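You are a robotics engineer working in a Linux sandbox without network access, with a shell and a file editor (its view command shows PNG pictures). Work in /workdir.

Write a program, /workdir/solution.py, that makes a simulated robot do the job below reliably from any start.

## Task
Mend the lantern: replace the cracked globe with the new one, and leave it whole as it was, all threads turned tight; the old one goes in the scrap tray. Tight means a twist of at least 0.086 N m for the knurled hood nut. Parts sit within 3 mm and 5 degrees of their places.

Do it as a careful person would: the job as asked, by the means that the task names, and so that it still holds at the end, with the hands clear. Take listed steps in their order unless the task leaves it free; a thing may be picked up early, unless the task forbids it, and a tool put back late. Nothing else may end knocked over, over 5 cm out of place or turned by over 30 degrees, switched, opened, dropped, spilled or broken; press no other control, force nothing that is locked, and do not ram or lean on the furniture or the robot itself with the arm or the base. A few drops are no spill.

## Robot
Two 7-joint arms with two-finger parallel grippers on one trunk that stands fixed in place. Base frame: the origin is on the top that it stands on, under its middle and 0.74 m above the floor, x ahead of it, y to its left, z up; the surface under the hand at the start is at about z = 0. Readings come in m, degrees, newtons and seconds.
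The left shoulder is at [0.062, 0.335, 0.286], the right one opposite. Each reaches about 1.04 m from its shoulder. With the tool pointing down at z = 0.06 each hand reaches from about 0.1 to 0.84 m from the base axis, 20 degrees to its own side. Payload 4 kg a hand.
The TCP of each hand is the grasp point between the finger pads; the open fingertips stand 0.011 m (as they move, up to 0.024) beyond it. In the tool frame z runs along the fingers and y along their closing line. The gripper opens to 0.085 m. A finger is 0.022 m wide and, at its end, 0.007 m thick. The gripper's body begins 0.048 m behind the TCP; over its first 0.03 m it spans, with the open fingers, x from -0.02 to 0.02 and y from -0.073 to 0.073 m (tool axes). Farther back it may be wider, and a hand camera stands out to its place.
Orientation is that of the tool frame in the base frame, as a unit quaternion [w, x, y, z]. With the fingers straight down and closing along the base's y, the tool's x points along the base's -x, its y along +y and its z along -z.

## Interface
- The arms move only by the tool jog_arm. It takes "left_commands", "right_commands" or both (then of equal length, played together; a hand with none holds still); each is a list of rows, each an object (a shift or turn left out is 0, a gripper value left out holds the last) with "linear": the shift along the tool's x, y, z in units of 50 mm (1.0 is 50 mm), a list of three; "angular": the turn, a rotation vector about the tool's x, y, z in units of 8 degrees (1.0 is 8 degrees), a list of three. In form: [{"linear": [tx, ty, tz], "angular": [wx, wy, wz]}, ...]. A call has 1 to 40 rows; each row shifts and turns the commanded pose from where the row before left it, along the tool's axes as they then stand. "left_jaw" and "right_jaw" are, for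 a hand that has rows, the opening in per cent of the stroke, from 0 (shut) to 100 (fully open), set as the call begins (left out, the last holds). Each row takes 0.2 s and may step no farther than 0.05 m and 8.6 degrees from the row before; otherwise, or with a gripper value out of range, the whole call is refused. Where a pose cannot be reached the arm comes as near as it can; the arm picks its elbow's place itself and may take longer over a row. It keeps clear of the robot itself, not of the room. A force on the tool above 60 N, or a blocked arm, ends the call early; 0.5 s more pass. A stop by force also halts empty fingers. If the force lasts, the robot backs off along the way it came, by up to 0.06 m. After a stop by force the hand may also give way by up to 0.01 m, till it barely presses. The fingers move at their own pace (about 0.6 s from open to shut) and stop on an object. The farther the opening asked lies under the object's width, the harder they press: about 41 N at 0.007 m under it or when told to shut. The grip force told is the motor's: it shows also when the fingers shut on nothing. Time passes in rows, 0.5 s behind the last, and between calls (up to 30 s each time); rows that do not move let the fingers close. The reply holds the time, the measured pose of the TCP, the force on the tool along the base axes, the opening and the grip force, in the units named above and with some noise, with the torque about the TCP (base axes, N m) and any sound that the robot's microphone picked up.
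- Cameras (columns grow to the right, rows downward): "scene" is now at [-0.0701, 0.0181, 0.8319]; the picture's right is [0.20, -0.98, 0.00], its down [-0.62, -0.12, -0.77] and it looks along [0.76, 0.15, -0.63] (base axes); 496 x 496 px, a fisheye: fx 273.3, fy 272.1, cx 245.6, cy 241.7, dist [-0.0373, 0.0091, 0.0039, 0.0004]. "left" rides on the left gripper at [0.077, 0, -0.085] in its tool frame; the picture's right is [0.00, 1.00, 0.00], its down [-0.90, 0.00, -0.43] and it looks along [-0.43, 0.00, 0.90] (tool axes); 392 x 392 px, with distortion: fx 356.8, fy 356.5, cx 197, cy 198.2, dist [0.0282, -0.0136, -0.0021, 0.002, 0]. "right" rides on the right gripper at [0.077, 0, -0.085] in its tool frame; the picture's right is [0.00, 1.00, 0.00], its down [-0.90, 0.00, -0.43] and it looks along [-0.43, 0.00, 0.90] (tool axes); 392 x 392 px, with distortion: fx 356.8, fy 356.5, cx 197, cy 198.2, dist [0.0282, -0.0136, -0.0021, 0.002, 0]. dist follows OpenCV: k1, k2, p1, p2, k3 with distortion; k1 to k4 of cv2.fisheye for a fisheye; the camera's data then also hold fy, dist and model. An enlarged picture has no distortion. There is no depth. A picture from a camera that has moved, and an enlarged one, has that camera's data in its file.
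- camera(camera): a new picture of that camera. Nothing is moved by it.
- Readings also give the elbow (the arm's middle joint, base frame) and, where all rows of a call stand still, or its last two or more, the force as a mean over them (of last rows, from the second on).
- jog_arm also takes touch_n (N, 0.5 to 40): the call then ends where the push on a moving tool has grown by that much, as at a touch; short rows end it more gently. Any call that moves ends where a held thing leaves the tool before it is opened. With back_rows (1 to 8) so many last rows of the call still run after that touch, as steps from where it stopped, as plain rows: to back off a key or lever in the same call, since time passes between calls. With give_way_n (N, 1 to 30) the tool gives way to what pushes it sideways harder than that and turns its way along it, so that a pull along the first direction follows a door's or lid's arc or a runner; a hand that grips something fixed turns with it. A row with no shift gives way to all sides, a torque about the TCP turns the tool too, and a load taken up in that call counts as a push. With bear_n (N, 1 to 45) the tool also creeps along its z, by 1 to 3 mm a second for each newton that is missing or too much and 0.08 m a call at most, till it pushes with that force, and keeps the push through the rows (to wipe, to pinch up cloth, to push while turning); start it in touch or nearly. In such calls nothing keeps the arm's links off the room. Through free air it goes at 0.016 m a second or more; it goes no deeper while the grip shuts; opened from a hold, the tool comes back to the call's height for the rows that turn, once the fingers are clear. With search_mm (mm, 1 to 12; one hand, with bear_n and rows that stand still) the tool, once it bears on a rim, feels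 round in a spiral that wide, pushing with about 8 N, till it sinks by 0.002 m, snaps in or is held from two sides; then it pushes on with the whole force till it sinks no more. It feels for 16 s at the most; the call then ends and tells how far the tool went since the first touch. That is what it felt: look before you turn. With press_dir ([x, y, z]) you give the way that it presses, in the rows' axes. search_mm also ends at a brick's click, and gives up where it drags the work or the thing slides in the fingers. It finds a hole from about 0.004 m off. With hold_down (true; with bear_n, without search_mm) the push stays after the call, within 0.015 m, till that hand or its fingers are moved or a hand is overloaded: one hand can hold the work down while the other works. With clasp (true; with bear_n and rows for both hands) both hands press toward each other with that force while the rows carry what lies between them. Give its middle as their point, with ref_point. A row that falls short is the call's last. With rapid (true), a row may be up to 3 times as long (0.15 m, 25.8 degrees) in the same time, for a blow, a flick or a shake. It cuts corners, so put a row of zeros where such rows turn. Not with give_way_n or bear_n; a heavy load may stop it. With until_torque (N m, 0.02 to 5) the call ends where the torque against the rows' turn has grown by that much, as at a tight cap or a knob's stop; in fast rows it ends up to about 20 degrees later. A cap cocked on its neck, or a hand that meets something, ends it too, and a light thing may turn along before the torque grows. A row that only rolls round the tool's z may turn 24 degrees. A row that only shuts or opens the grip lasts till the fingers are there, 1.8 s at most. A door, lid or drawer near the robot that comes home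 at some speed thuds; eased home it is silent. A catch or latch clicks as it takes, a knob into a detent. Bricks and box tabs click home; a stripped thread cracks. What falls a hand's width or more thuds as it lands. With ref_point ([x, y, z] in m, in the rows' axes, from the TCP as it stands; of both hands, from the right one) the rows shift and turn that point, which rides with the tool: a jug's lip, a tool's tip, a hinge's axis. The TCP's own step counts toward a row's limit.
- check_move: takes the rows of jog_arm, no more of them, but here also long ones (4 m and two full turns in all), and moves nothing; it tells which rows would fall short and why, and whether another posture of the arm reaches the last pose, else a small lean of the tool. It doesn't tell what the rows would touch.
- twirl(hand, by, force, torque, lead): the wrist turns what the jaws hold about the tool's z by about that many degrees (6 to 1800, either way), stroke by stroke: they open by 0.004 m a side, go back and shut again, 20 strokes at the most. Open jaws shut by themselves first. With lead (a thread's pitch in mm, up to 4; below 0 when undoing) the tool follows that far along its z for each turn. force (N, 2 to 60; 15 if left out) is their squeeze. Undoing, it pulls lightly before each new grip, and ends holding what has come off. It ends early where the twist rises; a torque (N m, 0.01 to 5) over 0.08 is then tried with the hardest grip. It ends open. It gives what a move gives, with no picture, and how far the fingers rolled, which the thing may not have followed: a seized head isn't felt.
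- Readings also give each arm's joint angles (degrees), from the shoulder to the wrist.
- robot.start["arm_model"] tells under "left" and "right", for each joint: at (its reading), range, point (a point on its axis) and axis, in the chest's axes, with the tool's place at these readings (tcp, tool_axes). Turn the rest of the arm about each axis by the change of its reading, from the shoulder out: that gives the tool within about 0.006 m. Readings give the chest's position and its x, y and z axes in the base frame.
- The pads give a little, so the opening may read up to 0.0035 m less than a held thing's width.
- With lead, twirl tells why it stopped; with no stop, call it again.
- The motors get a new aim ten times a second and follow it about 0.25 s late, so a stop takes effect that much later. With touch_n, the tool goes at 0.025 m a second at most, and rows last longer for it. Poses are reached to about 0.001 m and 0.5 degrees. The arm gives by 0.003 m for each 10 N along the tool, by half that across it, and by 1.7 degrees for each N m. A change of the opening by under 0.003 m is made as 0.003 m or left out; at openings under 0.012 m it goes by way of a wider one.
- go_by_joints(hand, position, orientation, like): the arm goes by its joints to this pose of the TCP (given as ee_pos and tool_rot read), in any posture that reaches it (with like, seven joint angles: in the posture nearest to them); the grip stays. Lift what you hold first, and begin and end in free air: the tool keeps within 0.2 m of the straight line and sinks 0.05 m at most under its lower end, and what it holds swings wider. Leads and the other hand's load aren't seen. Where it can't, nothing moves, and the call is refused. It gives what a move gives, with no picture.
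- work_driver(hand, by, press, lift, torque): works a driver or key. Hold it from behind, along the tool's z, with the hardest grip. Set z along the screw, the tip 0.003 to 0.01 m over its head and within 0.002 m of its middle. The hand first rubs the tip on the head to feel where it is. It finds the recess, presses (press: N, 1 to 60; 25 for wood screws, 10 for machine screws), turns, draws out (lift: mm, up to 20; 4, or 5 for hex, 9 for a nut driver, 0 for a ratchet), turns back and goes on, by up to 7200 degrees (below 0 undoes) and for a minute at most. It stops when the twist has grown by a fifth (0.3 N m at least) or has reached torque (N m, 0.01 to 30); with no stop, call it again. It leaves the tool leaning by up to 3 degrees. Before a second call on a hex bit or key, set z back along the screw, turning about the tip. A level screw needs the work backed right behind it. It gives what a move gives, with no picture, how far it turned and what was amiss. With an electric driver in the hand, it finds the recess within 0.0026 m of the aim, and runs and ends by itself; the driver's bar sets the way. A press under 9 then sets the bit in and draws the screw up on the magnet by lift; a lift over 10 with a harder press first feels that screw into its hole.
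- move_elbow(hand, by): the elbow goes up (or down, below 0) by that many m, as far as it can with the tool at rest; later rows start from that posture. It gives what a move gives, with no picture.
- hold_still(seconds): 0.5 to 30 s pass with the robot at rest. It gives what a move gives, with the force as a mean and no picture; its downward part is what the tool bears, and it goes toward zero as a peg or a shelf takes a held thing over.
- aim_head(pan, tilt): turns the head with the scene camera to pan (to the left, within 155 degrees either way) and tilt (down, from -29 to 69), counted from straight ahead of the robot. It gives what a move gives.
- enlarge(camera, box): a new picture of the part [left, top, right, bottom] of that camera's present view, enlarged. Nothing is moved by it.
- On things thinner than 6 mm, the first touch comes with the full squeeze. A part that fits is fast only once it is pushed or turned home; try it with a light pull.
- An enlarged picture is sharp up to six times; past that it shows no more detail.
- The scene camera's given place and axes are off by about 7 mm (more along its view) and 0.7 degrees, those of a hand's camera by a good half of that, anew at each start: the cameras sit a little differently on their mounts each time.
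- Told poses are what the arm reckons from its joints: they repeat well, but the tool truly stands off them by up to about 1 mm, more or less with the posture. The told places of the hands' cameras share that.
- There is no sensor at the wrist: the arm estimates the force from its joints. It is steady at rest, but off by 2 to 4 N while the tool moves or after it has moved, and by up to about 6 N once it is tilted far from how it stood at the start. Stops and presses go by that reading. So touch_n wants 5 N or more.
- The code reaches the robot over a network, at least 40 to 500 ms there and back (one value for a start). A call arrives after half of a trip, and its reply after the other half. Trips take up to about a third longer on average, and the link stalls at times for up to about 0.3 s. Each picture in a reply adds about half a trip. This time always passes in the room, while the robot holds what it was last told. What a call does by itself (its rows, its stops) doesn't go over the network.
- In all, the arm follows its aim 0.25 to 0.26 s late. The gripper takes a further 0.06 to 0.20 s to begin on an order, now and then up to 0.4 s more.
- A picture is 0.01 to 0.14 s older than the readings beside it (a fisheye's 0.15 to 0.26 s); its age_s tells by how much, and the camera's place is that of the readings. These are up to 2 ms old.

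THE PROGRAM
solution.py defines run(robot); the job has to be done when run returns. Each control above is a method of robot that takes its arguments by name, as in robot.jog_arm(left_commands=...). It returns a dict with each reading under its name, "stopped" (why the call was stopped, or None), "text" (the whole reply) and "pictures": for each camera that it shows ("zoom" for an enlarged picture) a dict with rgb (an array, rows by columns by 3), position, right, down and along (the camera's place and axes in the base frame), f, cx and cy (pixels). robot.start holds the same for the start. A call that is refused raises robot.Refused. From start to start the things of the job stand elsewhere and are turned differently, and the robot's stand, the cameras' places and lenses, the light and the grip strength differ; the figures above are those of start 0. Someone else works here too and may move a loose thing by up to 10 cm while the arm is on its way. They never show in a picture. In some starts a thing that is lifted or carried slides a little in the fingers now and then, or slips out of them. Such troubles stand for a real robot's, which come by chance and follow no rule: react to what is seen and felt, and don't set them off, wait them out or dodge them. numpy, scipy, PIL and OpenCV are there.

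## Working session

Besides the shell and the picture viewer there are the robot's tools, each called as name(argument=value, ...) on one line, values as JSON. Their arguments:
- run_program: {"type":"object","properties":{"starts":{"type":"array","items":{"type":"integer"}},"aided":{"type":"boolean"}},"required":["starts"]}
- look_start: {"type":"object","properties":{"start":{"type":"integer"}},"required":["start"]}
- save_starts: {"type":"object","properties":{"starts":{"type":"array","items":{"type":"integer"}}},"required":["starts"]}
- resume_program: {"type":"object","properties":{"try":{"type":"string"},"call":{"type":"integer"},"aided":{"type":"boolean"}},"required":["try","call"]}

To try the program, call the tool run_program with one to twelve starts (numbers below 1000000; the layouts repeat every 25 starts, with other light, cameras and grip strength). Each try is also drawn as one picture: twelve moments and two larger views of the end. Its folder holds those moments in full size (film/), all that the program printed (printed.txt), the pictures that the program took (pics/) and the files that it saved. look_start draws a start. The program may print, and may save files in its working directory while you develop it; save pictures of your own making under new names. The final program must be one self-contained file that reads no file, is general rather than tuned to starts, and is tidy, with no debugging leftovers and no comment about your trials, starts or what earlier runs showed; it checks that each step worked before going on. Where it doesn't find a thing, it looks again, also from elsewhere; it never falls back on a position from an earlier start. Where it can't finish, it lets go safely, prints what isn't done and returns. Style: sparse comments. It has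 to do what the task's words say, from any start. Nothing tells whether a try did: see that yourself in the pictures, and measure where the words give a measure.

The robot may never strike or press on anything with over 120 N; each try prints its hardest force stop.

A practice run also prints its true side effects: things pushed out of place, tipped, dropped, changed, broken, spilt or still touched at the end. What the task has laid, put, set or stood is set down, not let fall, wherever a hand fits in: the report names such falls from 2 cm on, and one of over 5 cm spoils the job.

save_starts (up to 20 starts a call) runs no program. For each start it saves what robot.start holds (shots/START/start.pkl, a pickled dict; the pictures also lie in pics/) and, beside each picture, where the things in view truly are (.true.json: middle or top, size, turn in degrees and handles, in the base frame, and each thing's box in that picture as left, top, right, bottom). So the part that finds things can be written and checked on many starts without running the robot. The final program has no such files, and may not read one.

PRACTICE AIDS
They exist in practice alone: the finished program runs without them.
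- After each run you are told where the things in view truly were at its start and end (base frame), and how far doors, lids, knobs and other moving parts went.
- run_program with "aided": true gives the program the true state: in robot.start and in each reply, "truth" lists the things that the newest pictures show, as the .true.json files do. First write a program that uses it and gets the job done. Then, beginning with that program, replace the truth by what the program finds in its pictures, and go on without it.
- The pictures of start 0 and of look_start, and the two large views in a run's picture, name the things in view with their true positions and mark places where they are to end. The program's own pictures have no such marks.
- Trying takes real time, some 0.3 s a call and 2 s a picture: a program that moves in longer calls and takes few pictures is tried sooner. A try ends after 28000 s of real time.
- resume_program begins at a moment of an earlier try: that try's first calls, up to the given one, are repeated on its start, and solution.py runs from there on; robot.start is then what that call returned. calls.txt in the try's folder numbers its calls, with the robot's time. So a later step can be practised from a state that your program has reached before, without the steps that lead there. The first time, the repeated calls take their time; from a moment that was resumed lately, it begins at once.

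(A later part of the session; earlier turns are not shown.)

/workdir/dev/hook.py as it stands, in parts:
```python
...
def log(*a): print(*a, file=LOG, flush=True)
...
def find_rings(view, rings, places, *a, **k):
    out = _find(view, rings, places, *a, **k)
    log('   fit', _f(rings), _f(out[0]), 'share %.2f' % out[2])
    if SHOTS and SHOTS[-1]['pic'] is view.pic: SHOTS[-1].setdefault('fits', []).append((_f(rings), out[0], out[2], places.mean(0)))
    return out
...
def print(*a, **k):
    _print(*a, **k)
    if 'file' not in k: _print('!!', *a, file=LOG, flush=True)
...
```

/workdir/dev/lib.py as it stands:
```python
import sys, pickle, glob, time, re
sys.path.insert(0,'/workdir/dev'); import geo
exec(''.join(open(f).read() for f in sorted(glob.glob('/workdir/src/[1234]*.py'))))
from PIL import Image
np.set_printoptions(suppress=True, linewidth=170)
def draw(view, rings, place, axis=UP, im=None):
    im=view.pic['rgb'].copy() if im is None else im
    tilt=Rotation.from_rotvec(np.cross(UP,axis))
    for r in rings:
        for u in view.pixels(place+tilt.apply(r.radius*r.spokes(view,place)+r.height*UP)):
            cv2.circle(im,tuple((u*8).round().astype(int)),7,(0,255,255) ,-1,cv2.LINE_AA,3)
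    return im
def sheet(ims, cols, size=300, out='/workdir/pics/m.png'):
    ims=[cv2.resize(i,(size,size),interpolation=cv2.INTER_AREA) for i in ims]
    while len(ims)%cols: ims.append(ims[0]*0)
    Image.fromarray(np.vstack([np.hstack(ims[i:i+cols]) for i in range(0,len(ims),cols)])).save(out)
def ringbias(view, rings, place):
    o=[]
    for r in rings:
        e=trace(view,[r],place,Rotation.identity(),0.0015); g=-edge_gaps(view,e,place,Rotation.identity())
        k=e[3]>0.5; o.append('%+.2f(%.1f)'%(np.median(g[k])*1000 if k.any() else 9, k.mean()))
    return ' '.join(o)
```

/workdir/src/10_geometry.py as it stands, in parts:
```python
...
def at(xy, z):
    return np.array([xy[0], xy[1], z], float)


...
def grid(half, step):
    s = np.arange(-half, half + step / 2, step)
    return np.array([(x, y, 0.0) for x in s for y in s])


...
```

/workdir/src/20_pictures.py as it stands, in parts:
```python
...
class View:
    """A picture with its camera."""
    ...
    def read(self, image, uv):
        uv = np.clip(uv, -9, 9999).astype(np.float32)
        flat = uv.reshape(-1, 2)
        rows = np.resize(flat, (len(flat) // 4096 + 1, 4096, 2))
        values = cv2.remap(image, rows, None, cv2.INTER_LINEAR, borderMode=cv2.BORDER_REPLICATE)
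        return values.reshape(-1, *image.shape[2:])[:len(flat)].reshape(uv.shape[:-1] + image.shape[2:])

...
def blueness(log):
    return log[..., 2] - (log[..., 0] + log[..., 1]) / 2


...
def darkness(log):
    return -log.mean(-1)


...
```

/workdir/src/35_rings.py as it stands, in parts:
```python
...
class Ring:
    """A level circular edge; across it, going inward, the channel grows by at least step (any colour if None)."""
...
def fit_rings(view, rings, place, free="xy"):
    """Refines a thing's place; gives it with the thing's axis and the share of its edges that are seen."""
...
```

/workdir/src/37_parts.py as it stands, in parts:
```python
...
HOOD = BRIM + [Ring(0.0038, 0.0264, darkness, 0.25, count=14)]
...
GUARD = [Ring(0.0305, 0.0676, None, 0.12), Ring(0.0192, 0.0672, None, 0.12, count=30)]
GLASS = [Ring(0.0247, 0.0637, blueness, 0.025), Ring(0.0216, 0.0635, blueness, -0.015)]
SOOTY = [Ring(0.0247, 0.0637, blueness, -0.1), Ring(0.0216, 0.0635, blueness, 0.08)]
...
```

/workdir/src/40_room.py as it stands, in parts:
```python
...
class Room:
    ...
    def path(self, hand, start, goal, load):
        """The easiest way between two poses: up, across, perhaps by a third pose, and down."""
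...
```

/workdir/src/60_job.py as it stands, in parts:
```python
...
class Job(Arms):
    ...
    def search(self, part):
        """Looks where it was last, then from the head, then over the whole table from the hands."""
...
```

View /workdir/pics/m.png

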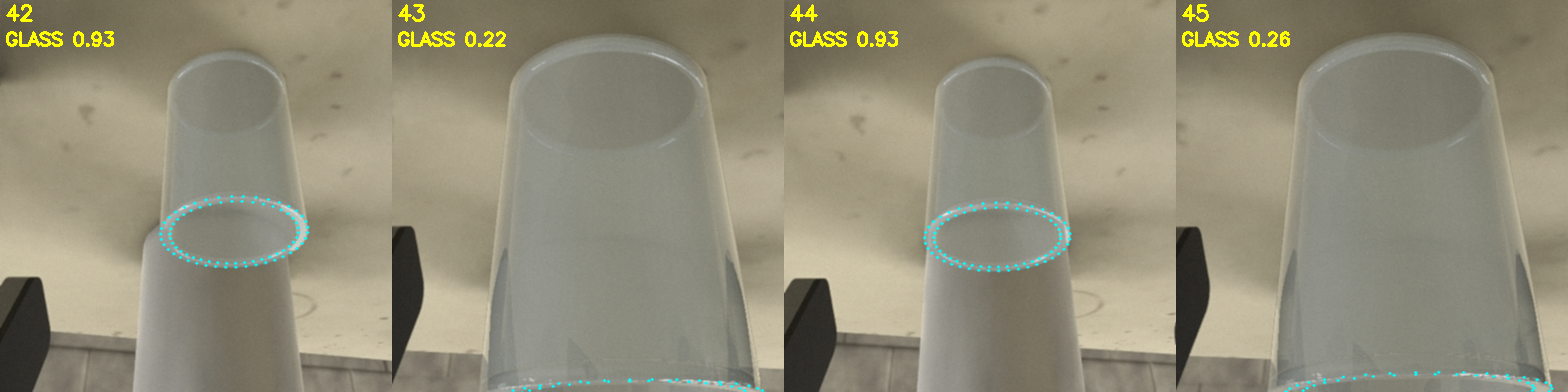

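```bash
cd /workdir && cat > dev/show2.py <<'E'
import sys; sys.path.insert(0,'/workdir/dev')
from lib import *
ims=[]; cache={}
for a in sys.argv[1:]:
    run,i=a.split(':'); i=int(i)
    if run not in cache: cache[run]=pickle.load(open(glob.glob(f'/workdir/runs/*{run}/shots.pkl')[-1],'rb'))
    s=cache[run][i]; v=View(s['pic'], s['mount'] if s['mount'] is not None and s['cam']!='scene' else np.zeros(6)); im=s['pic']['rgb'].copy()
    for name,place,share,_ in s.get('fits',[])[-1:]:
        if name in globals(): im=draw(v,globals()[name],place,im=im)
        cv2.putText(im,'%s %.2f'%(name,share),(5,45),0,0.6,(255,255,0),2)
    cv2.putText(im,a,(5,20),0,0.6,(255,255,0),2); ims.append(im)
sheet(ims,min(4,len(ims)),392)
E
python3 dev/show2.py 206:46 206:47 207:41 207:44 211:44 212:41 212:76 212:77; sed -n 305,347p runs/021_start206/log.txt | cut -c1-180
```

```text
463.9 jog_a 3 ((right_jaw, 82.94)) [0.3779, 0.3053, 0.0601] [63.7, 6.4] F [-0.8, -0.8, -1.2] Tz 0.24 g 0.0713 0.0 j [59, 65, -14, 44, 14, 66, -5] el 0.04 
465.6 jog_a 5  [0.3743, 0.2997, 0.129] [63.8, 6.4] F [0.3, 0.5, -0.9] Tz 0.32 g 0.0713 0.0 j [59, 60, -14, 42, 13, 72, -5] el 0.03 
  pic 45 right
   TRUE O[0.379, 0.308, 0.033] y-105.0 t0
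   fit SOOTY [0.3781, 0.307, 0.0] share 0.80
  = see (SOOTY, [0.3782, 0.3054, 0.0], 0.008) -> [0.3781, 0.307, 0.0]
  pic 46 scene
   TRAY 0.84 [0.0607, -0.1647, 0.0] 42
  = route (cracked globe, tray) -> (left, -15, tray, [0.0607, -0.1647, 0.004])
>> pick (cracked globe, left, -15)
>> use (left)
472.3 jog_a 19  [0.4102, -0.172, 0.421] [25.0, -0.2] F [-0.6, -0.9, -2.5] Tz -0.05 g 0.0713 0.0 j [19, 10, -6, 74, 1, 96, 0] el 0.01 
475.0 go_by 0 ((hand, right)) [0.3604, -0.2822, 0.8409] [10.2, 59.9] F [-0.5, 2.2, -1.9] Tz -0.2 g 0.0709 0.1 j [11, -10, 3, 30, -2, 100, 1] el 0.00 
477.6 go_by 0 ((hand, left)) [0.4086, 0.173, 0.4455] [-25.0, 0.0] F [0.1, -0.1, 0.4] Tz 0.29 g 0.0853 0.1 j [24, 10, 0, 70, 0, 100, 1] el 0.00 
480.9 jog_a 13 ((left_jaw, 100.0)) [0.3953, 0.3125, 0.1141] [14.8, -14.9] F [0.7, 2.3, 0.5] Tz 0.12 g 0.0853 0.1 j [6, 30, 10, 110, -9, 56, -6] el 0.02 
  pic 47 left
   fit SOOTY [0.3725, 0.2992, 0.0] share 0.27
  = see (SOOTY, [0.3781, 0.307, 0.0], 0.035) -> None
>> back_off ()
482.3 jog_a 3 ((left_jaw, 100.0)) [0.3955, 0.3125, 0.1148] [14.8, -14.8] F [0.8, 2.0, 0.6] Tz 0.04 g 0.0853 0.0 j [6, 30, 10, 110, -9, 56, -6] el 0.02 
483.5 jog_a 3  [0.4018, 0.3143, 0.1396] [14.8, -14.8] F [2.1, 0.1, -0.3] Tz -0.11 g 0.0853 0.0 j [6, 28, 10, 107, -9, 60, -7] el 0.02 
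!! trying again: the cracked globe is not where it was
>> bring (cracked globe, tray)
>> search (cracked globe)
>> use (left)
487.8 jog_a 18  [0.3789, 0.3073, 0.2693] [-95.1, 0.0] F [-0.2, -0.4, -0.8] Tz 0.1 g 0.0853 0.0 j [-2, 5, -6, 109, 0, 66, 91] el 0.00 
  pic 48 left
  pic 49 left
   fit SOOTY [0.3751, 0.3076, 0.0] share 0.52
  = confirm (cracked globe, View, [0.3756, 0.307, 0.0]) -> True
  pic 50 scene
   TRAY 0.84 [0.0607, -0.1647, 0.0] 42
  = route (cracked globe, tray) -> (left, -15, tray, [0.0607, -0.1647, 0.004])
>> pick (cracked globe, left, -15)
>> use (left)
495.0 jog_a 20 ((left_jaw, 100.0)) [0.3921, 0.3116, 0.1148] [14.9, -15.1] F [1.2, 1.0, 0.5] Tz 0.18 g 0.0853 0.0 j [6, 29, 9, 110, -9, 56, -6] el 0.02 
  pic 51 left
   fit SOOTY [0.3722, 0.2997, 0.0] share 0.27
  = see (SOOTY, [0.3751, 0.3076, 0.0], 0.035) -> None
>> back_off ()
496.4 jog_a 3 ((left_jaw, 100.0)) [0.392, 0.3116, 0.1148] [14.8, -15.1] F [1.3, 1.0, 0.3] Tz 0.18 g 0.0853 0.1 j [6, 29, 9, 110, -9, 56, -6] el 0.02 
497.6 jog_a 3  [0.3987, 0.3138, 0.1393] [15.1, -15.0] F [0.3, 0.0, -0.6] Tz -0.11 g 0.0853 0.0 j [6, 27, 10, 108, -9, 60, -6] el 0.02 
!! trying again: the cracked globe is not where it was
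```

View /workdir/pics/m.png

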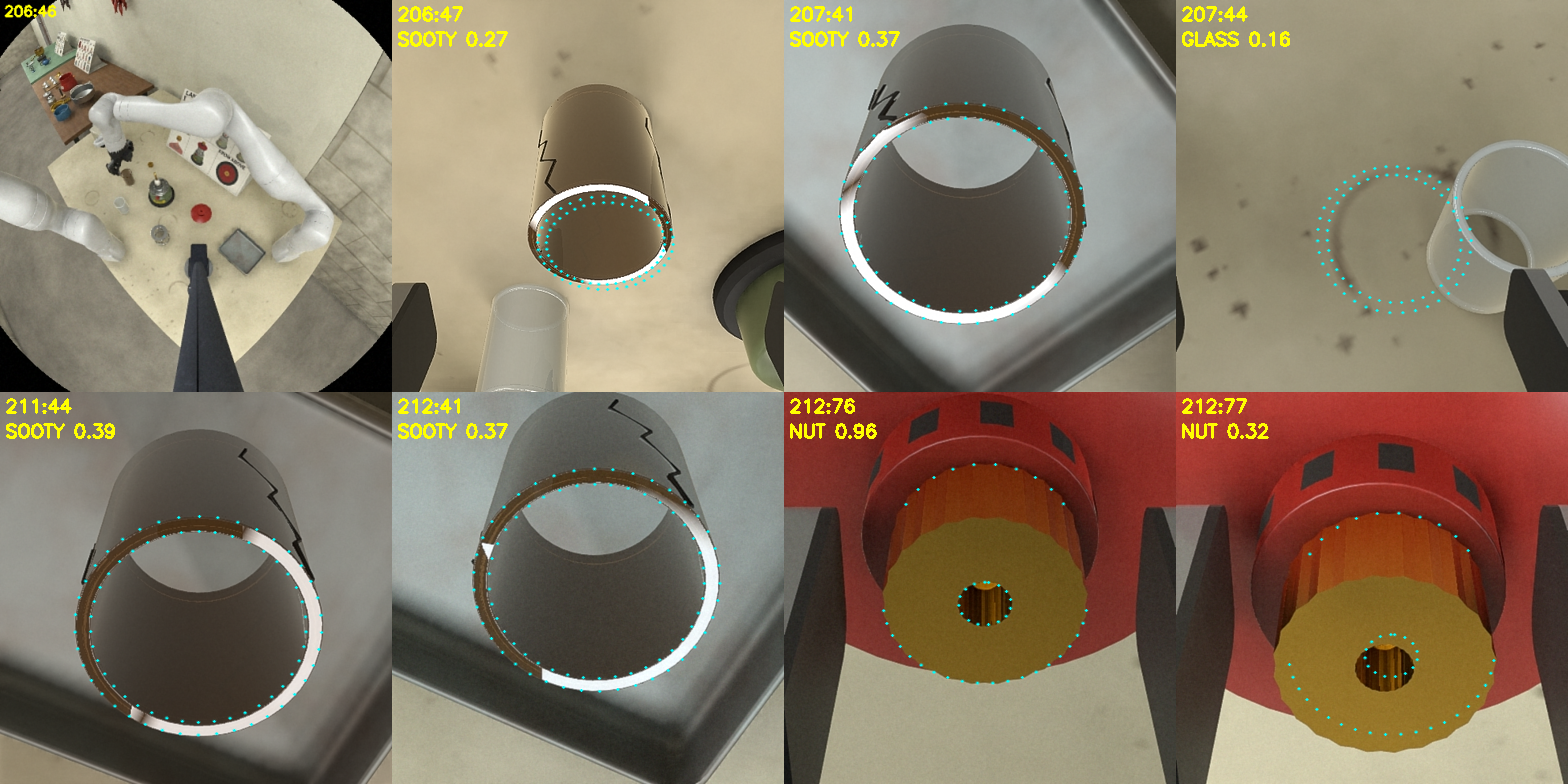

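```bash
cd /workdir && cat > dev/dataset.py <<'E'
import sys; sys.path.insert(0,'/workdir/dev')
from lib import *
NAMES={'SOOTY':'cracked globe','GLASS':'new globe','GUARD':'globe guard','HOOD':'lantern hood','NUT':'knurled hood nut','BASE':'lantern burner'}
def load(patterns):
    D=[]
    for p in patterns:
        for f in sorted(glob.glob(f'/workdir/runs/{p}/shots.pkl')):
            S=pickle.load(open(f,'rb')); seen={}
            for i,s in enumerate(S[:110]):
                for name,place,share,guess in s.get('fits',[])[:1]:
                    if name in NAMES:
                        t=[t for t in s['truth'] or [] if t['name']==NAMES[name] and 'centre' in t]
                        true=np.array(t[0]['centre'])-[0,0,t[0]['size'][2]/2] if t else None
                        D.append(dict(run=f.split('/')[-2],i=i,s=s,name=name,place=place,share=share,guess=guess,true=true))
    return D
def view_of(d):
    s=d['s']; return View(s['pic'], s['mount'] if s['mount'] is not None and s['cam']!='scene' else np.zeros(6))
if __name__=='__main__':
    D=load(['019*','020*','021*'])
    for name in NAMES:
        for held in (0,1):
            L=[d for d in D if d['name']==name and (d['s']['load'] is not None and d['s']['load'] in NAMES[name] or False)==bool(held) and d['s']['cam']!='scene']
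            if L: print(name,'held' if held else 'free',len(L),np.round(np.percentile([d['share'] for d in L],[0,5,10,25,50,75]),2))
    for d in D:
        if d['share']<0.62 and d['s']['cam']!='scene' and not (d['run'].endswith('206') and d['i']>52) and not (d['run'].endswith('201') and d['i']>45):
            print(d['run'],d['i'],d['name'],'%.2f'%d['share'],d['s']['load'],np.round(d['s']['pose'],3), None if d['true'] is None else np.round((d['place']-d['true'])*1000,1))
E
python3 dev/dataset.py
```

```text
SOOTY free 54 [0.24 0.26 0.27 0.45 0.54 0.63]
SOOTY held 10 [0.52 0.52 0.52 0.57 0.62 0.71]
GLASS free 59 [0.16 0.22 0.25 0.78 0.91 0.99]
GLASS held 13 [0.7  0.76 0.8  0.88 0.95 0.98]
GUARD free 54 [0.58 0.68 0.73 0.83 0.89 0.94]
GUARD held 20 [0.74 0.78 0.79 0.84 0.85 0.87]
HOOD free 57 [0.68 0.82 0.85 0.89 0.94 0.98]
HOOD held 19 [0.81 0.81 0.82 0.82 0.82 0.83]
NUT free 377 [0.32 0.92 0.96 0.98 1.   1.  ]
NUT held 20 [0.74 0.79 0.85 0.93 0.96 0.99]
BASE free 131 [0.75 0.96 0.99 1.   1.   1.  ]
019_start0 40 SOOTY 0.61 None [  0.403   0.038   0.136 -13.098  -0.355] [-2.2  0.4 -0.5]
019_start0 42 SOOTY 0.55 None [  0.357  -0.278   0.134 -13.098  -0.241] [-2.1  0.4 -0.5]
019_start1 43 GLASS 0.60 None [  0.189   0.368   0.047  13.821 -30.016] [-5.6 -3.7 -0.5]
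019_start21 33 GUARD 0.58 None [  0.393  -0.09    0.143 -77.176  -0.108] [-0.1  1.2  0. ]
019_start21 39 SOOTY 0.51 None [  0.394  -0.09    0.135 -52.316   5.949] [-0.5  1.1 -0.5]
019_start21 40 SOOTY 0.61 cracked globe [  0.711   0.014   0.114 -26.407   6.146] [-0.6  1.1  0.2]
019_start21 43 GLASS 0.58 None [  0.067   0.134   0.047 -28.913 -14.946] [-0.1  0.3 -0.5]
021_start201 33 GUARD 0.61 None [  0.24    0.01    0.144 -86.514  -0.083] [-0.3  0.5  0. ]
021_start201 39 SOOTY 0.45 None [  0.24    0.009   0.135 -61.046   6.43 ] [-0.4  0.4 -0.5]
021_start201 40 SOOTY 0.52 cracked globe [  0.256  -0.372   0.114 -74.548   6.12 ] [-0.5  0.6  1.8]
021_start201 43 GLASS 0.22 None [  0.189   0.368   0.047  17.249 -30.536] [-6.8 -5.2 -0.5]
021_start201 45 GLASS 0.26 None [  0.189   0.368   0.047  14.245 -29.827] [-5.6 -3.7 -0.5]
021_start206 43 SOOTY 0.59 None [ 0.306  0.156  0.135 63.993  6.161] [-0.7 -1.3 -0.5]
021_start206 47 SOOTY 0.27 None [  0.395   0.312   0.114  14.826 -14.941] [-6.5 -8.8 -0.5]
021_start206 49 SOOTY 0.52 None [  0.379   0.307   0.269 -95.106   0.007] [-3.9 -0.4 -0.5]
021_start206 51 SOOTY 0.27 None [  0.392   0.312   0.115  14.937 -15.051] [-6.8 -8.3 -0.5]
021_start207 39 SOOTY 0.59 None [ 0.557 -0.001  0.137 80.594 -0.161] [-1.3 -1.6 -0.5]
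021_start207 40 SOOTY 0.56 cracked globe [  0.18   -0.02    0.133 -39.731   0.215] [-0.9  1.1  0.9]
021_start207 41 SOOTY 0.37 None [  0.179  -0.018   0.136 -39.732   0.117] [-1.   1.  -0.5]
021_start207 43 SOOTY 0.61 None [   0.18    -0.02     0.271 -162.055   -0.095] [ 1.1  1.  -4.5]
021_start207 44 GLASS 0.16 None [  0.86   -0.07    0.091 -26.917  50.009] [ 9.7 43.9 -0.5]
021_start207 87 SOOTY 0.60 None [   0.184   -0.021    0.271 -161.114    0.283] [ 0.8  0.7 -4.5]
021_start208 39 SOOTY 0.52 None [  0.683   0.054   0.249 -24.63    5.78 ] [-0.6 -0.2 -0.5]
021_start208 40 SOOTY 0.46 None [  0.684   0.055   0.135 -24.28    5.959] [-1.3  0.7 -0.5]
021_start208 42 SOOTY 0.58 None [  0.663   0.064   0.24  -24.238   0.272] [-0.5  0.3 -2.6]
021_start208 45 SOOTY 0.52 None [  0.683   0.055   0.249 -24.288   5.759] [ 0.1  0.3 -0.5]
021_start208 46 SOOTY 0.44 None [  0.683   0.056   0.136 -24.288   5.759] [-0.9  0.8 -0.5]
021_start208 48 SOOTY 0.51 None [  0.23   -0.01    0.134 -63.969   6.015] [-0.1  0.6 -0.5]
021_start211 42 SOOTY 0.52 None [ 0.233  0.303  0.137 25.07   0.162] [-0.5  0.2 -0.5]
021_start211 43 SOOTY 0.60 cracked globe [ 0.324 -0.32   0.132 24.822 -0.36 ] [2.2 0.3 3.2]
021_start211 44 SOOTY 0.39 None [ 0.324 -0.322  0.134 24.821 -0.199] [ 0.5  0.1 -0.5]
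021_start211 46 SOOTY 0.55 None [  0.324  -0.32    0.27  -86.759   0.088] [ 1.2  2.4 -4.5]
021_start212 38 SOOTY 0.52 None [  0.681   0.145   0.249 -61.338  -0.058] [ 0.1 -0.3 -0.5]
021_start212 39 SOOTY 0.47 None [  0.681   0.144   0.136 -61.75   -0.394] [-0.8  0.8 -0.5]
021_start212 40 SOOTY 0.52 cracked globe [  0.173  -0.018   0.133 -61.593   0.04 ] [-1.   0.4  1.7]
021_start212 41 SOOTY 0.37 None [  0.173  -0.019   0.134 -61.594   0.471] [-1.1 -0.2 -0.5]
021_start212 43 SOOTY 0.57 None [   0.173   -0.017    0.27  -162.752   -0.209] [ 0.3 -0.1 -4.5]
021_start212 77 NUT 0.32 None [  0.682   0.145   0.187 108.232   0.413] [ 2.4 -4.9 -7.7]
021_start212 84 NUT 0.54 None [  0.682   0.144   0.187 107.979  -0.227] [ 0.2 -1.4 -1.5]
021_start221 40 SOOTY 0.57 None [ 0.394 -0.092  0.136 36.637  5.693] [-1.4 -0.9 -0.5]
```

```bash
cd /workdir && cat > dev/t_sooty.py <<'E'
import sys; sys.path.insert(0,'/workdir/dev')
from dataset import *
def strength(self, inner, outer):
    change=(inner-outer)/self.step
    return np.linalg.norm(change,axis=-1) if self.channel is None else self.channel(change)
Ring.strength=strength
def soot(c): return np.maximum(-blueness(c), -darkness(c)/3)
def soot2(c): return np.maximum(-blueness(c), np.abs(darkness(c))/3)
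M={'old':SOOTY,
 'none':[Ring(0.0247,0.0637,None,0.12),Ring(0.0216,0.0635,None,0.12)],
 'none2':[Ring(0.0247,0.0637,None,0.2),Ring(0.0216,0.0635,None,0.2)],
 'soot':[Ring(0.0247,0.0637,soot,0.1),Ring(0.0216,0.0635,soot,-0.08)],
 'soot.07':[Ring(0.0247,0.0637,soot,0.07),Ring(0.0216,0.0635,soot,-0.06)],
 'soot2':[Ring(0.0247,0.0637,soot2,0.08),Ring(0.0216,0.0635,soot2,-0.06)],}
D=load(['019*','020*','021*'])
P=[d for d in D if d['name']=='SOOTY' and d['true'] is not None and not (d['run'].endswith('206') and d['i']>52)]
N=[d for d in D if d['name'] in('GLASS','GUARD','BASE') and d['s']['load'] is None][::6]
print(len(P),len(N))
for k,m in M.items():
    sh=[];er=[];fs=[]
    for d in P:
        v=view_of(d); g=d['true']+[0.002,-0.002,0.0005]
        f,_,s=find_rings(v,m,g+grid(0.012,0.0015)); sh.append(s); er.append(np.linalg.norm((f-d['true'])[:2]) if d['s']['cam']!='scene' else 0)
    for d in N:
        v=view_of(d); f,_,s=find_rings(v,m,at(d['guess'],0 if d['name']=='BASE' else d['guess'][2])+grid(0.03,0.002)); fs.append((round(s,2),d['name']))
    print(k,'share',np.round(np.percentile(sh,[0,5,10,25,50,75]),2),'err',np.round(np.percentile(er,[50,75,90,100])*1000,1),'false',[max(s for s,n in fs if n==nn) for nn in('GLASS','GUARD','BASE')])
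E
time python3 dev/t_sooty.py
```

```text
55 37
old share [0.02 0.28 0.38 0.5  0.64 0.72] err [0.8 1.1 1.8 9.8] false [np.float32(0.26), np.float32(0.24), np.float32(0.31)]
none share [0.29 0.55 0.59 0.79 0.84 0.92] err [0.7 1.1 1.6 6.6] false [np.float32(0.98), np.float32(0.68), np.float32(0.54)]
none2 share [0.21 0.52 0.59 0.79 0.84 0.91] err [0.7 1.1 1.6 6.7] false [np.float32(0.96), np.float32(0.62), np.float32(0.44)]
soot share [0.15 0.44 0.53 0.64 0.73 0.79] err [0.8 1.1 1.6 4.8] false [np.float32(0.64), np.float32(0.45), np.float32(0.37)]
soot.07 share [0.16 0.47 0.52 0.65 0.71 0.79] err [0.8 1.1 1.6 4.8] false [np.float32(0.85), np.float32(0.47), np.float32(0.38)]
soot2 share [0.18 0.43 0.5  0.66 0.73 0.81] err [0.8 1.1 1.6 5.4] false [np.float32(0.81), np.float32(0.51), np.float32(0.38)]
real	0m41.902s
user	0m41.395s
sys	0m0.618s
```

```bash
cd /workdir && cat > dev/t_sooty2.py <<'E'
exec(open('/workdir/dev/t_sooty.py').read().split("print(len(P)")[0])
m=M['none2']; R=[]
for d in P:
    v=view_of(d); g=d['true']+[0.002,-0.002,0.0005]
    f,_,s=find_rings(v,m,g+grid(0.012,0.0015)); R.append((s,d,f,v))
R.sort(key=lambda r:r[0]); ims=[]
for s,d,f,v in R[:8]:
    im=draw(v,m,f); cv2.putText(im,'%s:%d %.2f'%(d['run'][-5:],d['i'],s),(5,20),0,0.6,(255,255,0),2); ims.append(im); print(d['run'],d['i'],s,np.round((f-d['true'])*1000,1),ringbias(v,m,f))
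sheet(ims,4,392)
E
python3 dev/t_sooty2.py
```

```text
021_start211 84 0.20870474 [13.1  0.9  0.5] +0.08(0.4) +0.20(0.3)
021_start221 75 0.44876614 [-13.1  -6.7   0.5] +0.33(0.7) +0.09(0.7)
021_start206 47 0.50234526 [-4.3 -5.1  0.5] -0.40(0.9) +0.39(0.6)
021_start206 51 0.52051145 [-1.6 -4.4  0.5] -0.29(1.0) +0.58(0.7)
021_start208 47 0.5856624 [0.4 1.1 0.5] +0.11(1.0) +0.68(0.9)
021_start201 39 0.5875 [ 0.1 -0.2  0.5] -0.09(0.7) +0.36(0.8)
021_start201 40 0.5875 [-0.8  0.5  0.5] +0.09(0.8) +0.31(0.8)
021_start208 95 0.6375 [14.6 10.1  0.5] -0.59(1.0) +0.21(1.0)
```

View /workdir/pics/m.png

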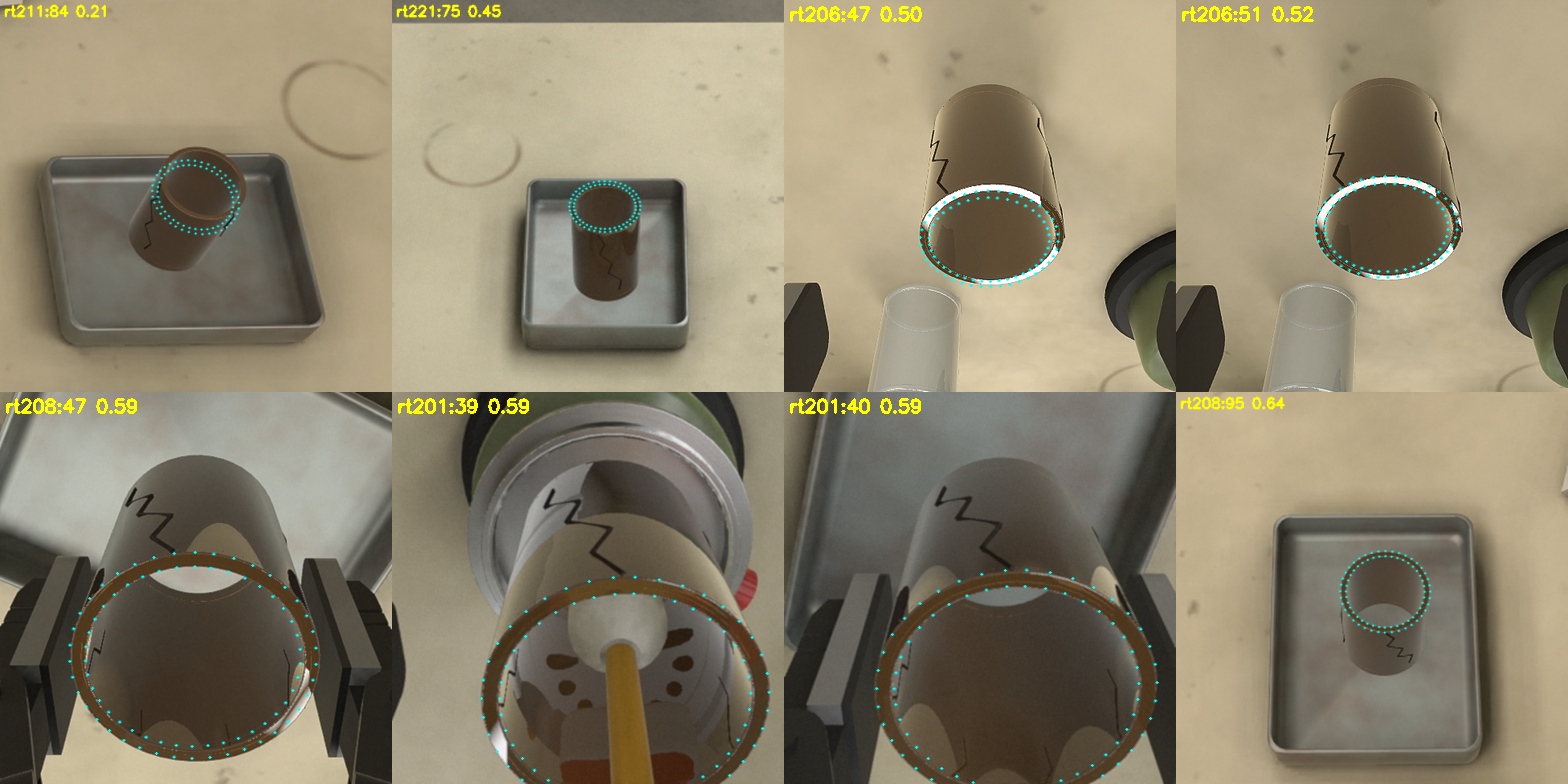

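```bash
cd /workdir && cat > dev/t_sooty3.py <<'E'
exec(open('/workdir/dev/t_sooty.py').read().split("print(len(P)")[0])
P=[d for d in P if d['s']['cam']!='scene' and d['s']['mount'] is not None and d['s']['load'] is None]
print(len(P))
for ro,ho,ri,hi in [(.0247,.0637,.0216,.0635),(.0247,.0637,.0220,.0635),(.0247,.0645,.0220,.0645),(.0248,.0645,.0221,.0645),(.0249,.0650,.0221,.0650),(.0249,.0640,.0221,.0645),(.0247,.0640,.0221,.0640)]:
    m=[Ring(ro,ho,None,0.15),Ring(ri,hi,None,0.15)]; sh=[];ex=[];dz=[];bi=[]
    for d in P:
        v=view_of(d); g=d['true']+[0.001,-0.001,0.0005]
        f,_,s=fit_rings(v,m,g); sh.append(s); t=(v.eye-f)*[1,1,0]; t/=np.linalg.norm(t); ex.append((f-d['true'])@t)
        f2,_,s2=fit_rings(v,m,g,'xyz'); dz.append(f2[2]-g[2])
        bi.append([float(b.split('(')[0]) for b in ringbias(v,m,f).split()])
    print(ro,ho,ri,hi,'share',np.round(np.percentile(sh,[0,10,25,50]),2),'toward cam %.2f+-%.2f'%(np.mean(ex)*1000,np.std(ex)*1000),'dz %.2f+-%.2f'%(np.mean(dz)*1000,np.std(dz)*1000),np.round(np.median(bi,0),2))
print([t for t in P[0]['s']['truth'] if 'globe' in t['name']])
E
python3 dev/t_sooty3.py
```

```text
37
0.0247 0.0637 0.0216 0.0635 share [0.38 0.54 0.82 0.88] toward cam 0.06+-0.87 dz -0.32+-2.14 [-0.23  0.2 ]
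0.0247 0.0637 0.022 0.0635 share [0.36 0.46 0.81 0.93] toward cam 0.01+-0.78 dz 0.01+-3.82 [-0.28 -0.07]
0.0247 0.0645 0.022 0.0645 share [0.35 0.6  0.79 0.84] toward cam -0.10+-0.70 dz -0.68+-3.80 [-0.37 -0.17]
0.0248 0.0645 0.0221 0.0645 share [0.31 0.39 0.6  0.65] toward cam 0.04+-0.72 dz -0.76+-4.10 [-0.42 -0.17]
0.0249 0.065 0.0221 0.065 share [0.34 0.48 0.55 0.59] toward cam 0.35+-0.71 dz -1.14+-4.35 [-0.55 -0.15]
0.0249 0.064 0.0221 0.0645 share [0.34 0.44 0.61 0.68] toward cam 0.15+-0.77 dz -0.45+-4.15 [-0.41 -0.18]
0.0247 0.064 0.0221 0.064 share [0.34 0.41 0.77 0.85] toward cam -0.15+-0.80 dz 0.19+-3.99 [-0.29 -0.14]
[{'name': 'new globe', 'centre': [0.413, 0.283, 0.033], 'size': [0.051, 0.051, 0.065], 'yaw': 56.0, 'tilt': 0, 'foot_top_z': [0.0, 0.065]}, {'name': 'globe guard', 'centre': [0.539, 0.197, 0.034], 'size': [0.061, 0.061, 0.068], 'yaw': 49.0, 'tilt': 0, 'foot_top_z': [0.0, 0.069]}, {'name': 'cracked globe', 'centre': [0.404, 0.038, 0.109], 'size': [0.051, 0.051, 0.065], 'yaw': -91.0, 'tilt': 0, 'foot_top_z': [0.076, 0.141]}]
```

```bash
cd /workdir && cat > dev/t_sooty3.py <<'E'
exec(open('/workdir/dev/t_sooty.py').read().split("print(len(P)")[0])
P=[d for d in P if d['s']['cam']!='scene' and d['s']['mount'] is not None and d['s']['load'] is None]
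print(len(P))
def soot3(c): return np.maximum(-blueness(c), -darkness(c)/5)
def soot4(c): return np.maximum(-blueness(c), 0)+np.maximum(-darkness(c)-0.25,0)/2
for ch,s1,s2 in [(None,.2,.2),(soot,.1,-.08),(soot3,.1,-.08),(soot4,.1,-.08),(soot4,.07,-.06)]:
  for ro,ho,ri,hi in [(.0245,.0637,.0218,.0635),(.0244,.0642,.0218,.0642),(.0245,.0645,.0218,.0645)]:
    m=[Ring(ro,ho,ch,s1),Ring(ri,hi,ch,s2)]; sh=[];ex=[];dz=[];bi=[];er=[]
    for d in P:
        v=view_of(d); g=d['true']+[0.001,-0.001,0.0005]
        f,_,s=find_rings(v,m,g+grid(0.0045,0.0015),tries=1); sh.append(s); t=(v.eye-f)*[1,1,0]; t/=np.linalg.norm(t); ex.append((f-d['true'])@t); er.append(np.linalg.norm((f-d['true'])[:2]))
        f2,_,s2_=fit_rings(v,m,f,'xyz'); dz.append(f2[2]-g[2])
        bi.append([float(b.split('(')[0]) for b in ringbias(v,m,f).split()])
    print(ch and ch.__name__,s1,ro,ho,ri,hi,'share',np.round(np.percentile(sh,[0,10,25,50]),2),'toward cam %.2f+-%.2f'%(np.mean(ex)*1000,np.std(ex)*1000),'maxerr %.1f'%(max(er)*1000),'dz %.2f+-%.2f'%(np.median(dz)*1000,np.std(dz)*1000),np.round(np.median(bi,0),2))
E
python3 dev/t_sooty3.py
```

```text
37
None 0.2 0.0245 0.0637 0.0218 0.0635 share [0.65 0.84 0.91 0.96] toward cam -0.27+-0.64 maxerr 1.6 dz -0.10+-0.60 [-0.08  0.07]
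None 0.2 0.0244 0.0642 0.0218 0.0642 share [0.75 0.9  0.94 0.96] toward cam -0.01+-0.61 maxerr 1.5 dz -0.28+-0.49 [-0.06 -0.02]
None 0.2 0.0245 0.0645 0.0218 0.0645 share [0.74 0.9  0.92 0.96] toward cam 0.11+-0.60 maxerr 1.5 dz -0.99+-0.61 [-0.18 -0.03]
soot 0.1 0.0245 0.0637 0.0218 0.0635 share [0.63 0.78 0.92 0.99] toward cam -0.29+-0.64 maxerr 1.7 dz -0.19+-0.63 [-0.17  0.16]
soot 0.1 0.0244 0.0642 0.0218 0.0642 share [0.74 0.91 0.94 0.99] toward cam -0.02+-0.61 maxerr 1.5 dz -0.39+-0.51 [-0.15  0.1 ]
soot 0.1 0.0245 0.0645 0.0218 0.0645 share [0.71 0.89 0.92 0.98] toward cam 0.10+-0.61 maxerr 1.5 dz -1.09+-0.66 [-0.29  0.06]
soot3 0.1 0.0245 0.0637 0.0218 0.0635 share [0.63 0.77 0.88 0.98] toward cam -0.30+-0.64 maxerr 1.7 dz -0.08+-0.63 [-0.16  0.17]
soot3 0.1 0.0244 0.0642 0.0218 0.0642 share [0.73 0.87 0.92 0.99] toward cam -0.03+-0.61 maxerr 1.5 dz -0.33+-0.51 [-0.15  0.11]
soot3 0.1 0.0245 0.0645 0.0218 0.0645 share [0.71 0.88 0.91 0.97] toward cam 0.08+-0.61 maxerr 1.5 dz -1.01+-0.65 [-0.29  0.07]
soot4 0.1 0.0245 0.0637 0.0218 0.0635 share [0.64 0.81 0.92 0.99] toward cam -0.27+-0.64 maxerr 1.7 dz -0.24+-0.68 [-0.16  0.14]
soot4 0.1 0.0244 0.0642 0.0218 0.0642 share [0.74 0.91 0.94 0.98] toward cam -0.01+-0.61 maxerr 1.5 dz -0.46+-0.54 [-0.14  0.09]
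soot4 0.1 0.0245 0.0645 0.0218 0.0645 share [0.71 0.88 0.93 0.98] toward cam 0.11+-0.61 maxerr 1.5 dz -1.14+-0.68 [-0.29  0.06]
soot4 0.07 0.0245 0.0637 0.0218 0.0635 share [0.64 0.82 0.93 0.99] toward cam -0.27+-0.64 maxerr 1.7 dz -0.21+-0.69 [-0.16  0.15]
soot4 0.07 0.0244 0.0642 0.0218 0.0642 share [0.74 0.91 0.94 0.98] toward cam -0.01+-0.61 maxerr 1.5 dz -0.45+-0.54 [-0.14  0.07]
soot4 0.07 0.0245 0.0645 0.0218 0.0645 share [0.71 0.89 0.94 0.98] toward cam 0.11+-0.61 maxerr 1.5 dz -1.10+-0.70 [-0.29  0.06]
```

```bash
cd /workdir && cat > dev/t_models.py <<'E'
exec(open('/workdir/dev/t_sooty.py').read().split("P=[d")[0])
def ev(name,m,label):
    P=[d for d in D if d['name']==name and d['true'] is not None and d['s']['cam']!='scene' and d['s']['mount'] is not None and not (d['run'].endswith('201') and d['i']>42) and not (d['run'].endswith('207') and d['i']==44)]
    sh=[];ex=[];dz=[];bi=[];er=[]
    for d in P:
        v=view_of(d); g=d['true']+[0.001,-0.001,0.0005*(name!='GUARD')]; held=d['s']['load'] is not None
        f,_,s=find_rings(v,m,g+grid(0.0045,0.0015),tries=1,free='xyz' if held else 'xy'); sh.append(s); t=(v.eye-f)*[1,1,0]; t/=np.linalg.norm(t); ex.append((f-d['true'])@t); er.append(np.linalg.norm((f-d['true'])[:2]))
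        f2,_,s2_=fit_rings(v,m,f,'xyz'); dz.append(f2[2]-g[2])
        bi.append([float(b.split('(')[0]) for b in ringbias(v,m,f).split()])
    print(label,len(P),'share',np.round(np.percentile(sh,[0,5,10,25,50]),2),'toward cam %.2f+-%.2f'%(np.mean(ex)*1000,np.std(ex)*1000),'maxerr %.1f'%(max(er)*1000),'dz %.2f+-%.2f'%(np.median(dz)*1000,np.std(dz)*1000),np.round(np.median(bi,0),2))
def false(m,names):
    out={}
    for nn in names:
        fs=[]
        for d in [d for d in D if d['name']==nn and d['s']['load'] is None][::4][:14]:
            v=view_of(d); fs.append(find_rings(v,m,at(d['guess'],0 if nn=='BASE' else d['guess'][2])+grid(0.02,0.002))[2])
        out[nn]=np.round(np.sort(fs)[-3:].astype(float),2).tolist()
    print('    false',out)
if __name__=='__main__':
    m=[Ring(.0243,.0641,soot,.1),Ring(.0219,.0641,soot,-.08)]; ev('SOOTY',m,'soot'); false(m,['GLASS','GUARD','BASE'])
    for ro,ho,ri,hi in [(.0247,.0637,.0216,.0635),(.0244,.0641,.0218,.0641),(.0245,.0641,.0217,.0641),(.0246,.0641,.0216,.0641)]:
        m=[Ring(ro,ho,blueness,.025),Ring(ri,hi,blueness,-.015)]; ev('GLASS',m,f'glass {ro} {ho} {ri} {hi}')
    false(GLASS,['SOOTY','GUARD','BASE'])
    for ro,ho,ri,hi in [(.0305,.0676,.0192,.0672),(.0303,.0678,.0192,.0674),(.0305,.068,.0192,.068)]:
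        m=[Ring(ro,ho,None,.12),Ring(ri,hi,None,.12,count=30)]; ev('GUARD',m,f'guard {ro} {ho} {ri} {hi}')
    false(GUARD,['SOOTY','GLASS','BASE'])
    ev('HOOD',HOOD,'hood')
E
python3 dev/t_models.py
```

```text
soot 47 share [0.75 0.81 0.9  0.95 0.99] toward cam -0.10+-0.62 maxerr 1.6 dz 0.11+-0.67 [-0.04  0.03]
    false {'GLASS': [0.34, 0.57, 0.62], 'GUARD': [0.43, 0.45, 0.48], 'BASE': [0.33, 0.34, 0.39]}
glass 0.0247 0.0637 0.0216 0.0635 54 share [0.65 0.78 0.81 0.88 0.98] toward cam -0.03+-0.62 maxerr 2.2 dz -0.05+-0.73 [-0.04 -0.04]
glass 0.0244 0.0641 0.0218 0.0641 54 share [0.58 0.62 0.81 0.89 0.97] toward cam 0.25+-0.59 maxerr 1.9 dz -0.01+-0.55 [ 0.16 -0.26]
glass 0.0245 0.0641 0.0217 0.0641 54 share [0.7  0.74 0.81 0.9  0.98] toward cam 0.25+-0.57 maxerr 1.9 dz -0.13+-0.58 [ 0.08 -0.18]
glass 0.0246 0.0641 0.0216 0.0641 54 share [0.64 0.78 0.81 0.89 0.98] toward cam 0.20+-0.71 maxerr 3.1 dz -0.23+-0.62 [ 0.   -0.08]
    false {'SOOTY': [0.41, 0.43, 0.52], 'GUARD': [0.43, 0.44, 0.45], 'BASE': [0.4, 0.4, 0.45]}
guard 0.0305 0.0676 0.0192 0.0672 74 share [0.61 0.72 0.75 0.83 0.88] toward cam -0.54+-0.81 maxerr 2.2 dz 0.68+-0.72 [0.02 0.08]
guard 0.0303 0.0678 0.0192 0.0674 74 share [0.52 0.65 0.7  0.82 0.86] toward cam -0.39+-0.87 maxerr 2.8 dz 1.21+-0.58 [0.13 0.03]
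guard 0.0305 0.068 0.0192 0.068 74 share [0.75 0.8  0.81 0.85 0.9 ] toward cam -0.30+-0.73 maxerr 2.1 dz 0.23+-0.71 [0.   0.02]
    false {'SOOTY': [0.48, 0.5, 0.52], 'GLASS': [0.3, 0.3, 0.38], 'BASE': [0.5, 0.51, 0.54]}
hood 76 share [0.81 0.82 0.82 0.84 0.92] toward cam 0.10+-0.56 maxerr 1.6 dz 0.05+-0.47 [ 0.   -0.03  0.08]
```

```bash
cd /workdir && cat > dev/t_unscrew.py <<'E'
import re,sys,glob
for f in sorted(sum((glob.glob(f'/workdir/runs/{p}/log.txt') for p in sys.argv[1:]),[])):
    B=K=None; rel=None; tot=0; out=[]; on=False; t0=0
    for l in open(f):
        if l.startswith('>> unscrew'): on=True
        if on and l.startswith('>> put'): break
        if 'TRUE' in l:
            m=re.search(r'B\[[^]]*\] y([-0-9.]+)',l); B=float(m[1]) if m else B
            m=re.search(r'K\[[^,]*, [^,]*, ([0-9.]+)\] y([-0-9.]+)',l); K=float(m[2]) if m else K; z=m[1] if m else None
            if B is not None and K is not None:
                r=K-B
                if rel is not None and on:
                    d=(r-rel+40)%360-40; tot+=d
                    if m: out.append(f'{tot:.0f}')
                rel=r
        m=re.match(r'([0-9.]+) (\w+)',l)
        if m:
            if on and m[2]=='twirl':
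                g=re.search(r' g ([0-9.]+) ([0-9.]+)',l); out.append('[%s %s %.0fs%s]'%(re.search(r"rolled: ([-0-9.]+)",l)[1],re.search(r"strokes: (\d+)",l)[1],float(m[1])-t0,' HOLD' if float(g[2])>5 else ''))
            t0=float(m[1])
        if len(out)>34: break
    print(f.split('/')[-2],out[:2],'...',' '.join(out[14:]))
E
python3 dev/t_unscrew.py '019*' '020*' '021*'; grep -A14 -m1 'fingers rolled' -r runs/0*/printed.txt | head -30
```

```text
019_start0 ['[-240.0 2 14s]', '233'] ... [-240.0 2 13s] 1912 [-240.0 2 13s] 2153 [-240.0 2 11s HOLD]
019_start1 ['[-240.0 2 13s]', '241'] ... [-240.0 2 13s] 1918 [-240.0 2 13s] 2157 [-240.0 2 11s HOLD]
019_start21 ['[-240.0 2 14s]', '243'] ... [-240.0 2 14s] 1922 [-240.0 2 13s] 2163 [-240.0 2 11s HOLD]
019_start8 [] ... 
020_start0 [] ... 
020_start1 [] ... 
020_start11 [] ... 
020_start8 [] ... 
021_start201 ['44', '[-240.0 2 13s]'] ... 1723 [-240.0 2 14s] 1964 [-240.0 2 11s HOLD]
021_start206 ['37', '[-240.0 2 13s]'] ... 1717 [-240.0 2 13s] 1956 [-240.0 2 13s] 2197 [-240.0 3 21s] 2199 [-240.0 3 21s] 2200 [-240.0 3 21s] 2199 [-240.0 3 19s HOLD]
021_start207 ['41', '[-240.0 2 13s]'] ... 1719 [-240.0 2 13s] 1959 [-240.0 2 11s HOLD]
021_start208 ['43', '[-240.0 2 14s]'] ... 1724 [-240.0 2 14s] 1964 [-240.0 2 14s] 2204 [-240.0 2 11s HOLD]
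021_start211 ['37', '[-195.0 2 12s]'] ... 1402 [-195.0 2 13s] 1596 [-195.0 2 13s] 1791 [-195.0 2 12s] 1987 [-195.0 2 10s HOLD]
021_start212 ['44', '[-240.0 2 14s]'] ... 1718 [-240.0 2 14s] 1958 [-240.0 2 11s HOLD]
021_start221 ['45', '[-240.0 2 13s]'] ... 1727 [-240.0 2 13s] 1966 [-240.0 2 11s HOLD]
021_start222 ['29', '[-240.0 2 14s]'] ... 1709 [-240.0 2 14s] 1948 [-240.0 2 14s] 2189 [-240.0 3 22s] 2190 [-240.0 3 22s] 2191 [-240.0 3 22s] 2191 [-240.0 3 21s] 2191 [-240.0 3 22s] 2191 [-240.0 3 22s] 2191 [-240.0 3 22s] 2191 [-240.0 3 21s] 2191
runs/004_start0/printed.txt:     fingers rolled: -180.0
runs/004_start0/printed.txt-     strokes: 2
runs/004_start0/printed.txt-   T lantern burner [0.404, 0.038, 0.089] -91.0 0 [0.0, 0.177]
runs/004_start0/printed.txt-   T lantern hood [0.404, 0.038, 0.155] -91.0 0 [0.142, 0.169]
runs/004_start0/printed.txt-   T knurled hood nut [0.404, 0.038, 0.176] 114.0 0 [0.169, 0.182]
runs/004_start0/printed.txt-     time: 38.1
runs/004_start0/printed.txt-     left_ee_pos: [0.4028, 0.0386, 0.1953]
runs/004_start0/printed.txt-     left_tool_rot: [0.002, 0.706, 0.708, -0.001]
runs/004_start0/printed.txt-     left_ft_force: [0.3, 1.3, -1.5]
runs/004_start0/printed.txt-     left_mean force: [0.24, 1.33, -1.47]
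runs/004_start0/printed.txt-     left_ft_torque: [-0.28, 0.09, -0.06]
runs/004_start0/printed.txt-     left_finger_gap: 0.0379
runs/004_start0/printed.txt-     left_grip_force: 0.1
runs/004_start0/printed.txt-     left_joint angles: [29.9, 26.2, -14.8, 95.3, 7.4, 59.2, -137.2]
runs/004_start0/printed.txt-     left_elbow: [0.2231, 0.2431, 0.664]
--
runs/006_start0/printed.txt:     fingers rolled: -830.0
runs/006_start0/printed.txt-     strokes: 5
runs/006_start0/printed.txt-   T lantern burner [0.404, 0.038, 0.089] -91.0 0 [0.0, 0.177]
runs/006_start0/printed.txt-   T lantern hood [0.404, 0.038, 0.155] -91.0 0 [0.142, 0.169]
runs/006_start0/printed.txt-   T knurled hood nut [0.404, 0.038, 0.177] 12.0 0 [0.171, 0.184]
runs/006_start0/printed.txt-     time: 139.1
runs/006_start0/printed.txt-     left_ee_pos: [0.4029, 0.0381, 0.1989]
runs/006_start0/printed.txt-     left_tool_rot: [0.006, 0.09, 0.996, 0.005]
runs/006_start0/printed.txt-     left_ft_force: [-1.0, 0.3, -0.4]
runs/006_start0/printed.txt-     left_mean force: [-1.07, 0.32, -0.42]
runs/006_start0/printed.txt-     left_ft_torque: [-0.18, -0.17, 0.07]
runs/006_start0/printed.txt-     left_finger_gap: 0.0379
runs/006_start0/printed.txt-     left_grip_force: 0.0
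runs/006_start0/printed.txt-     left_joint angles: [82.0, 37.8, 67.5, 96.9, -36.2, 70.3, -175.8]
```

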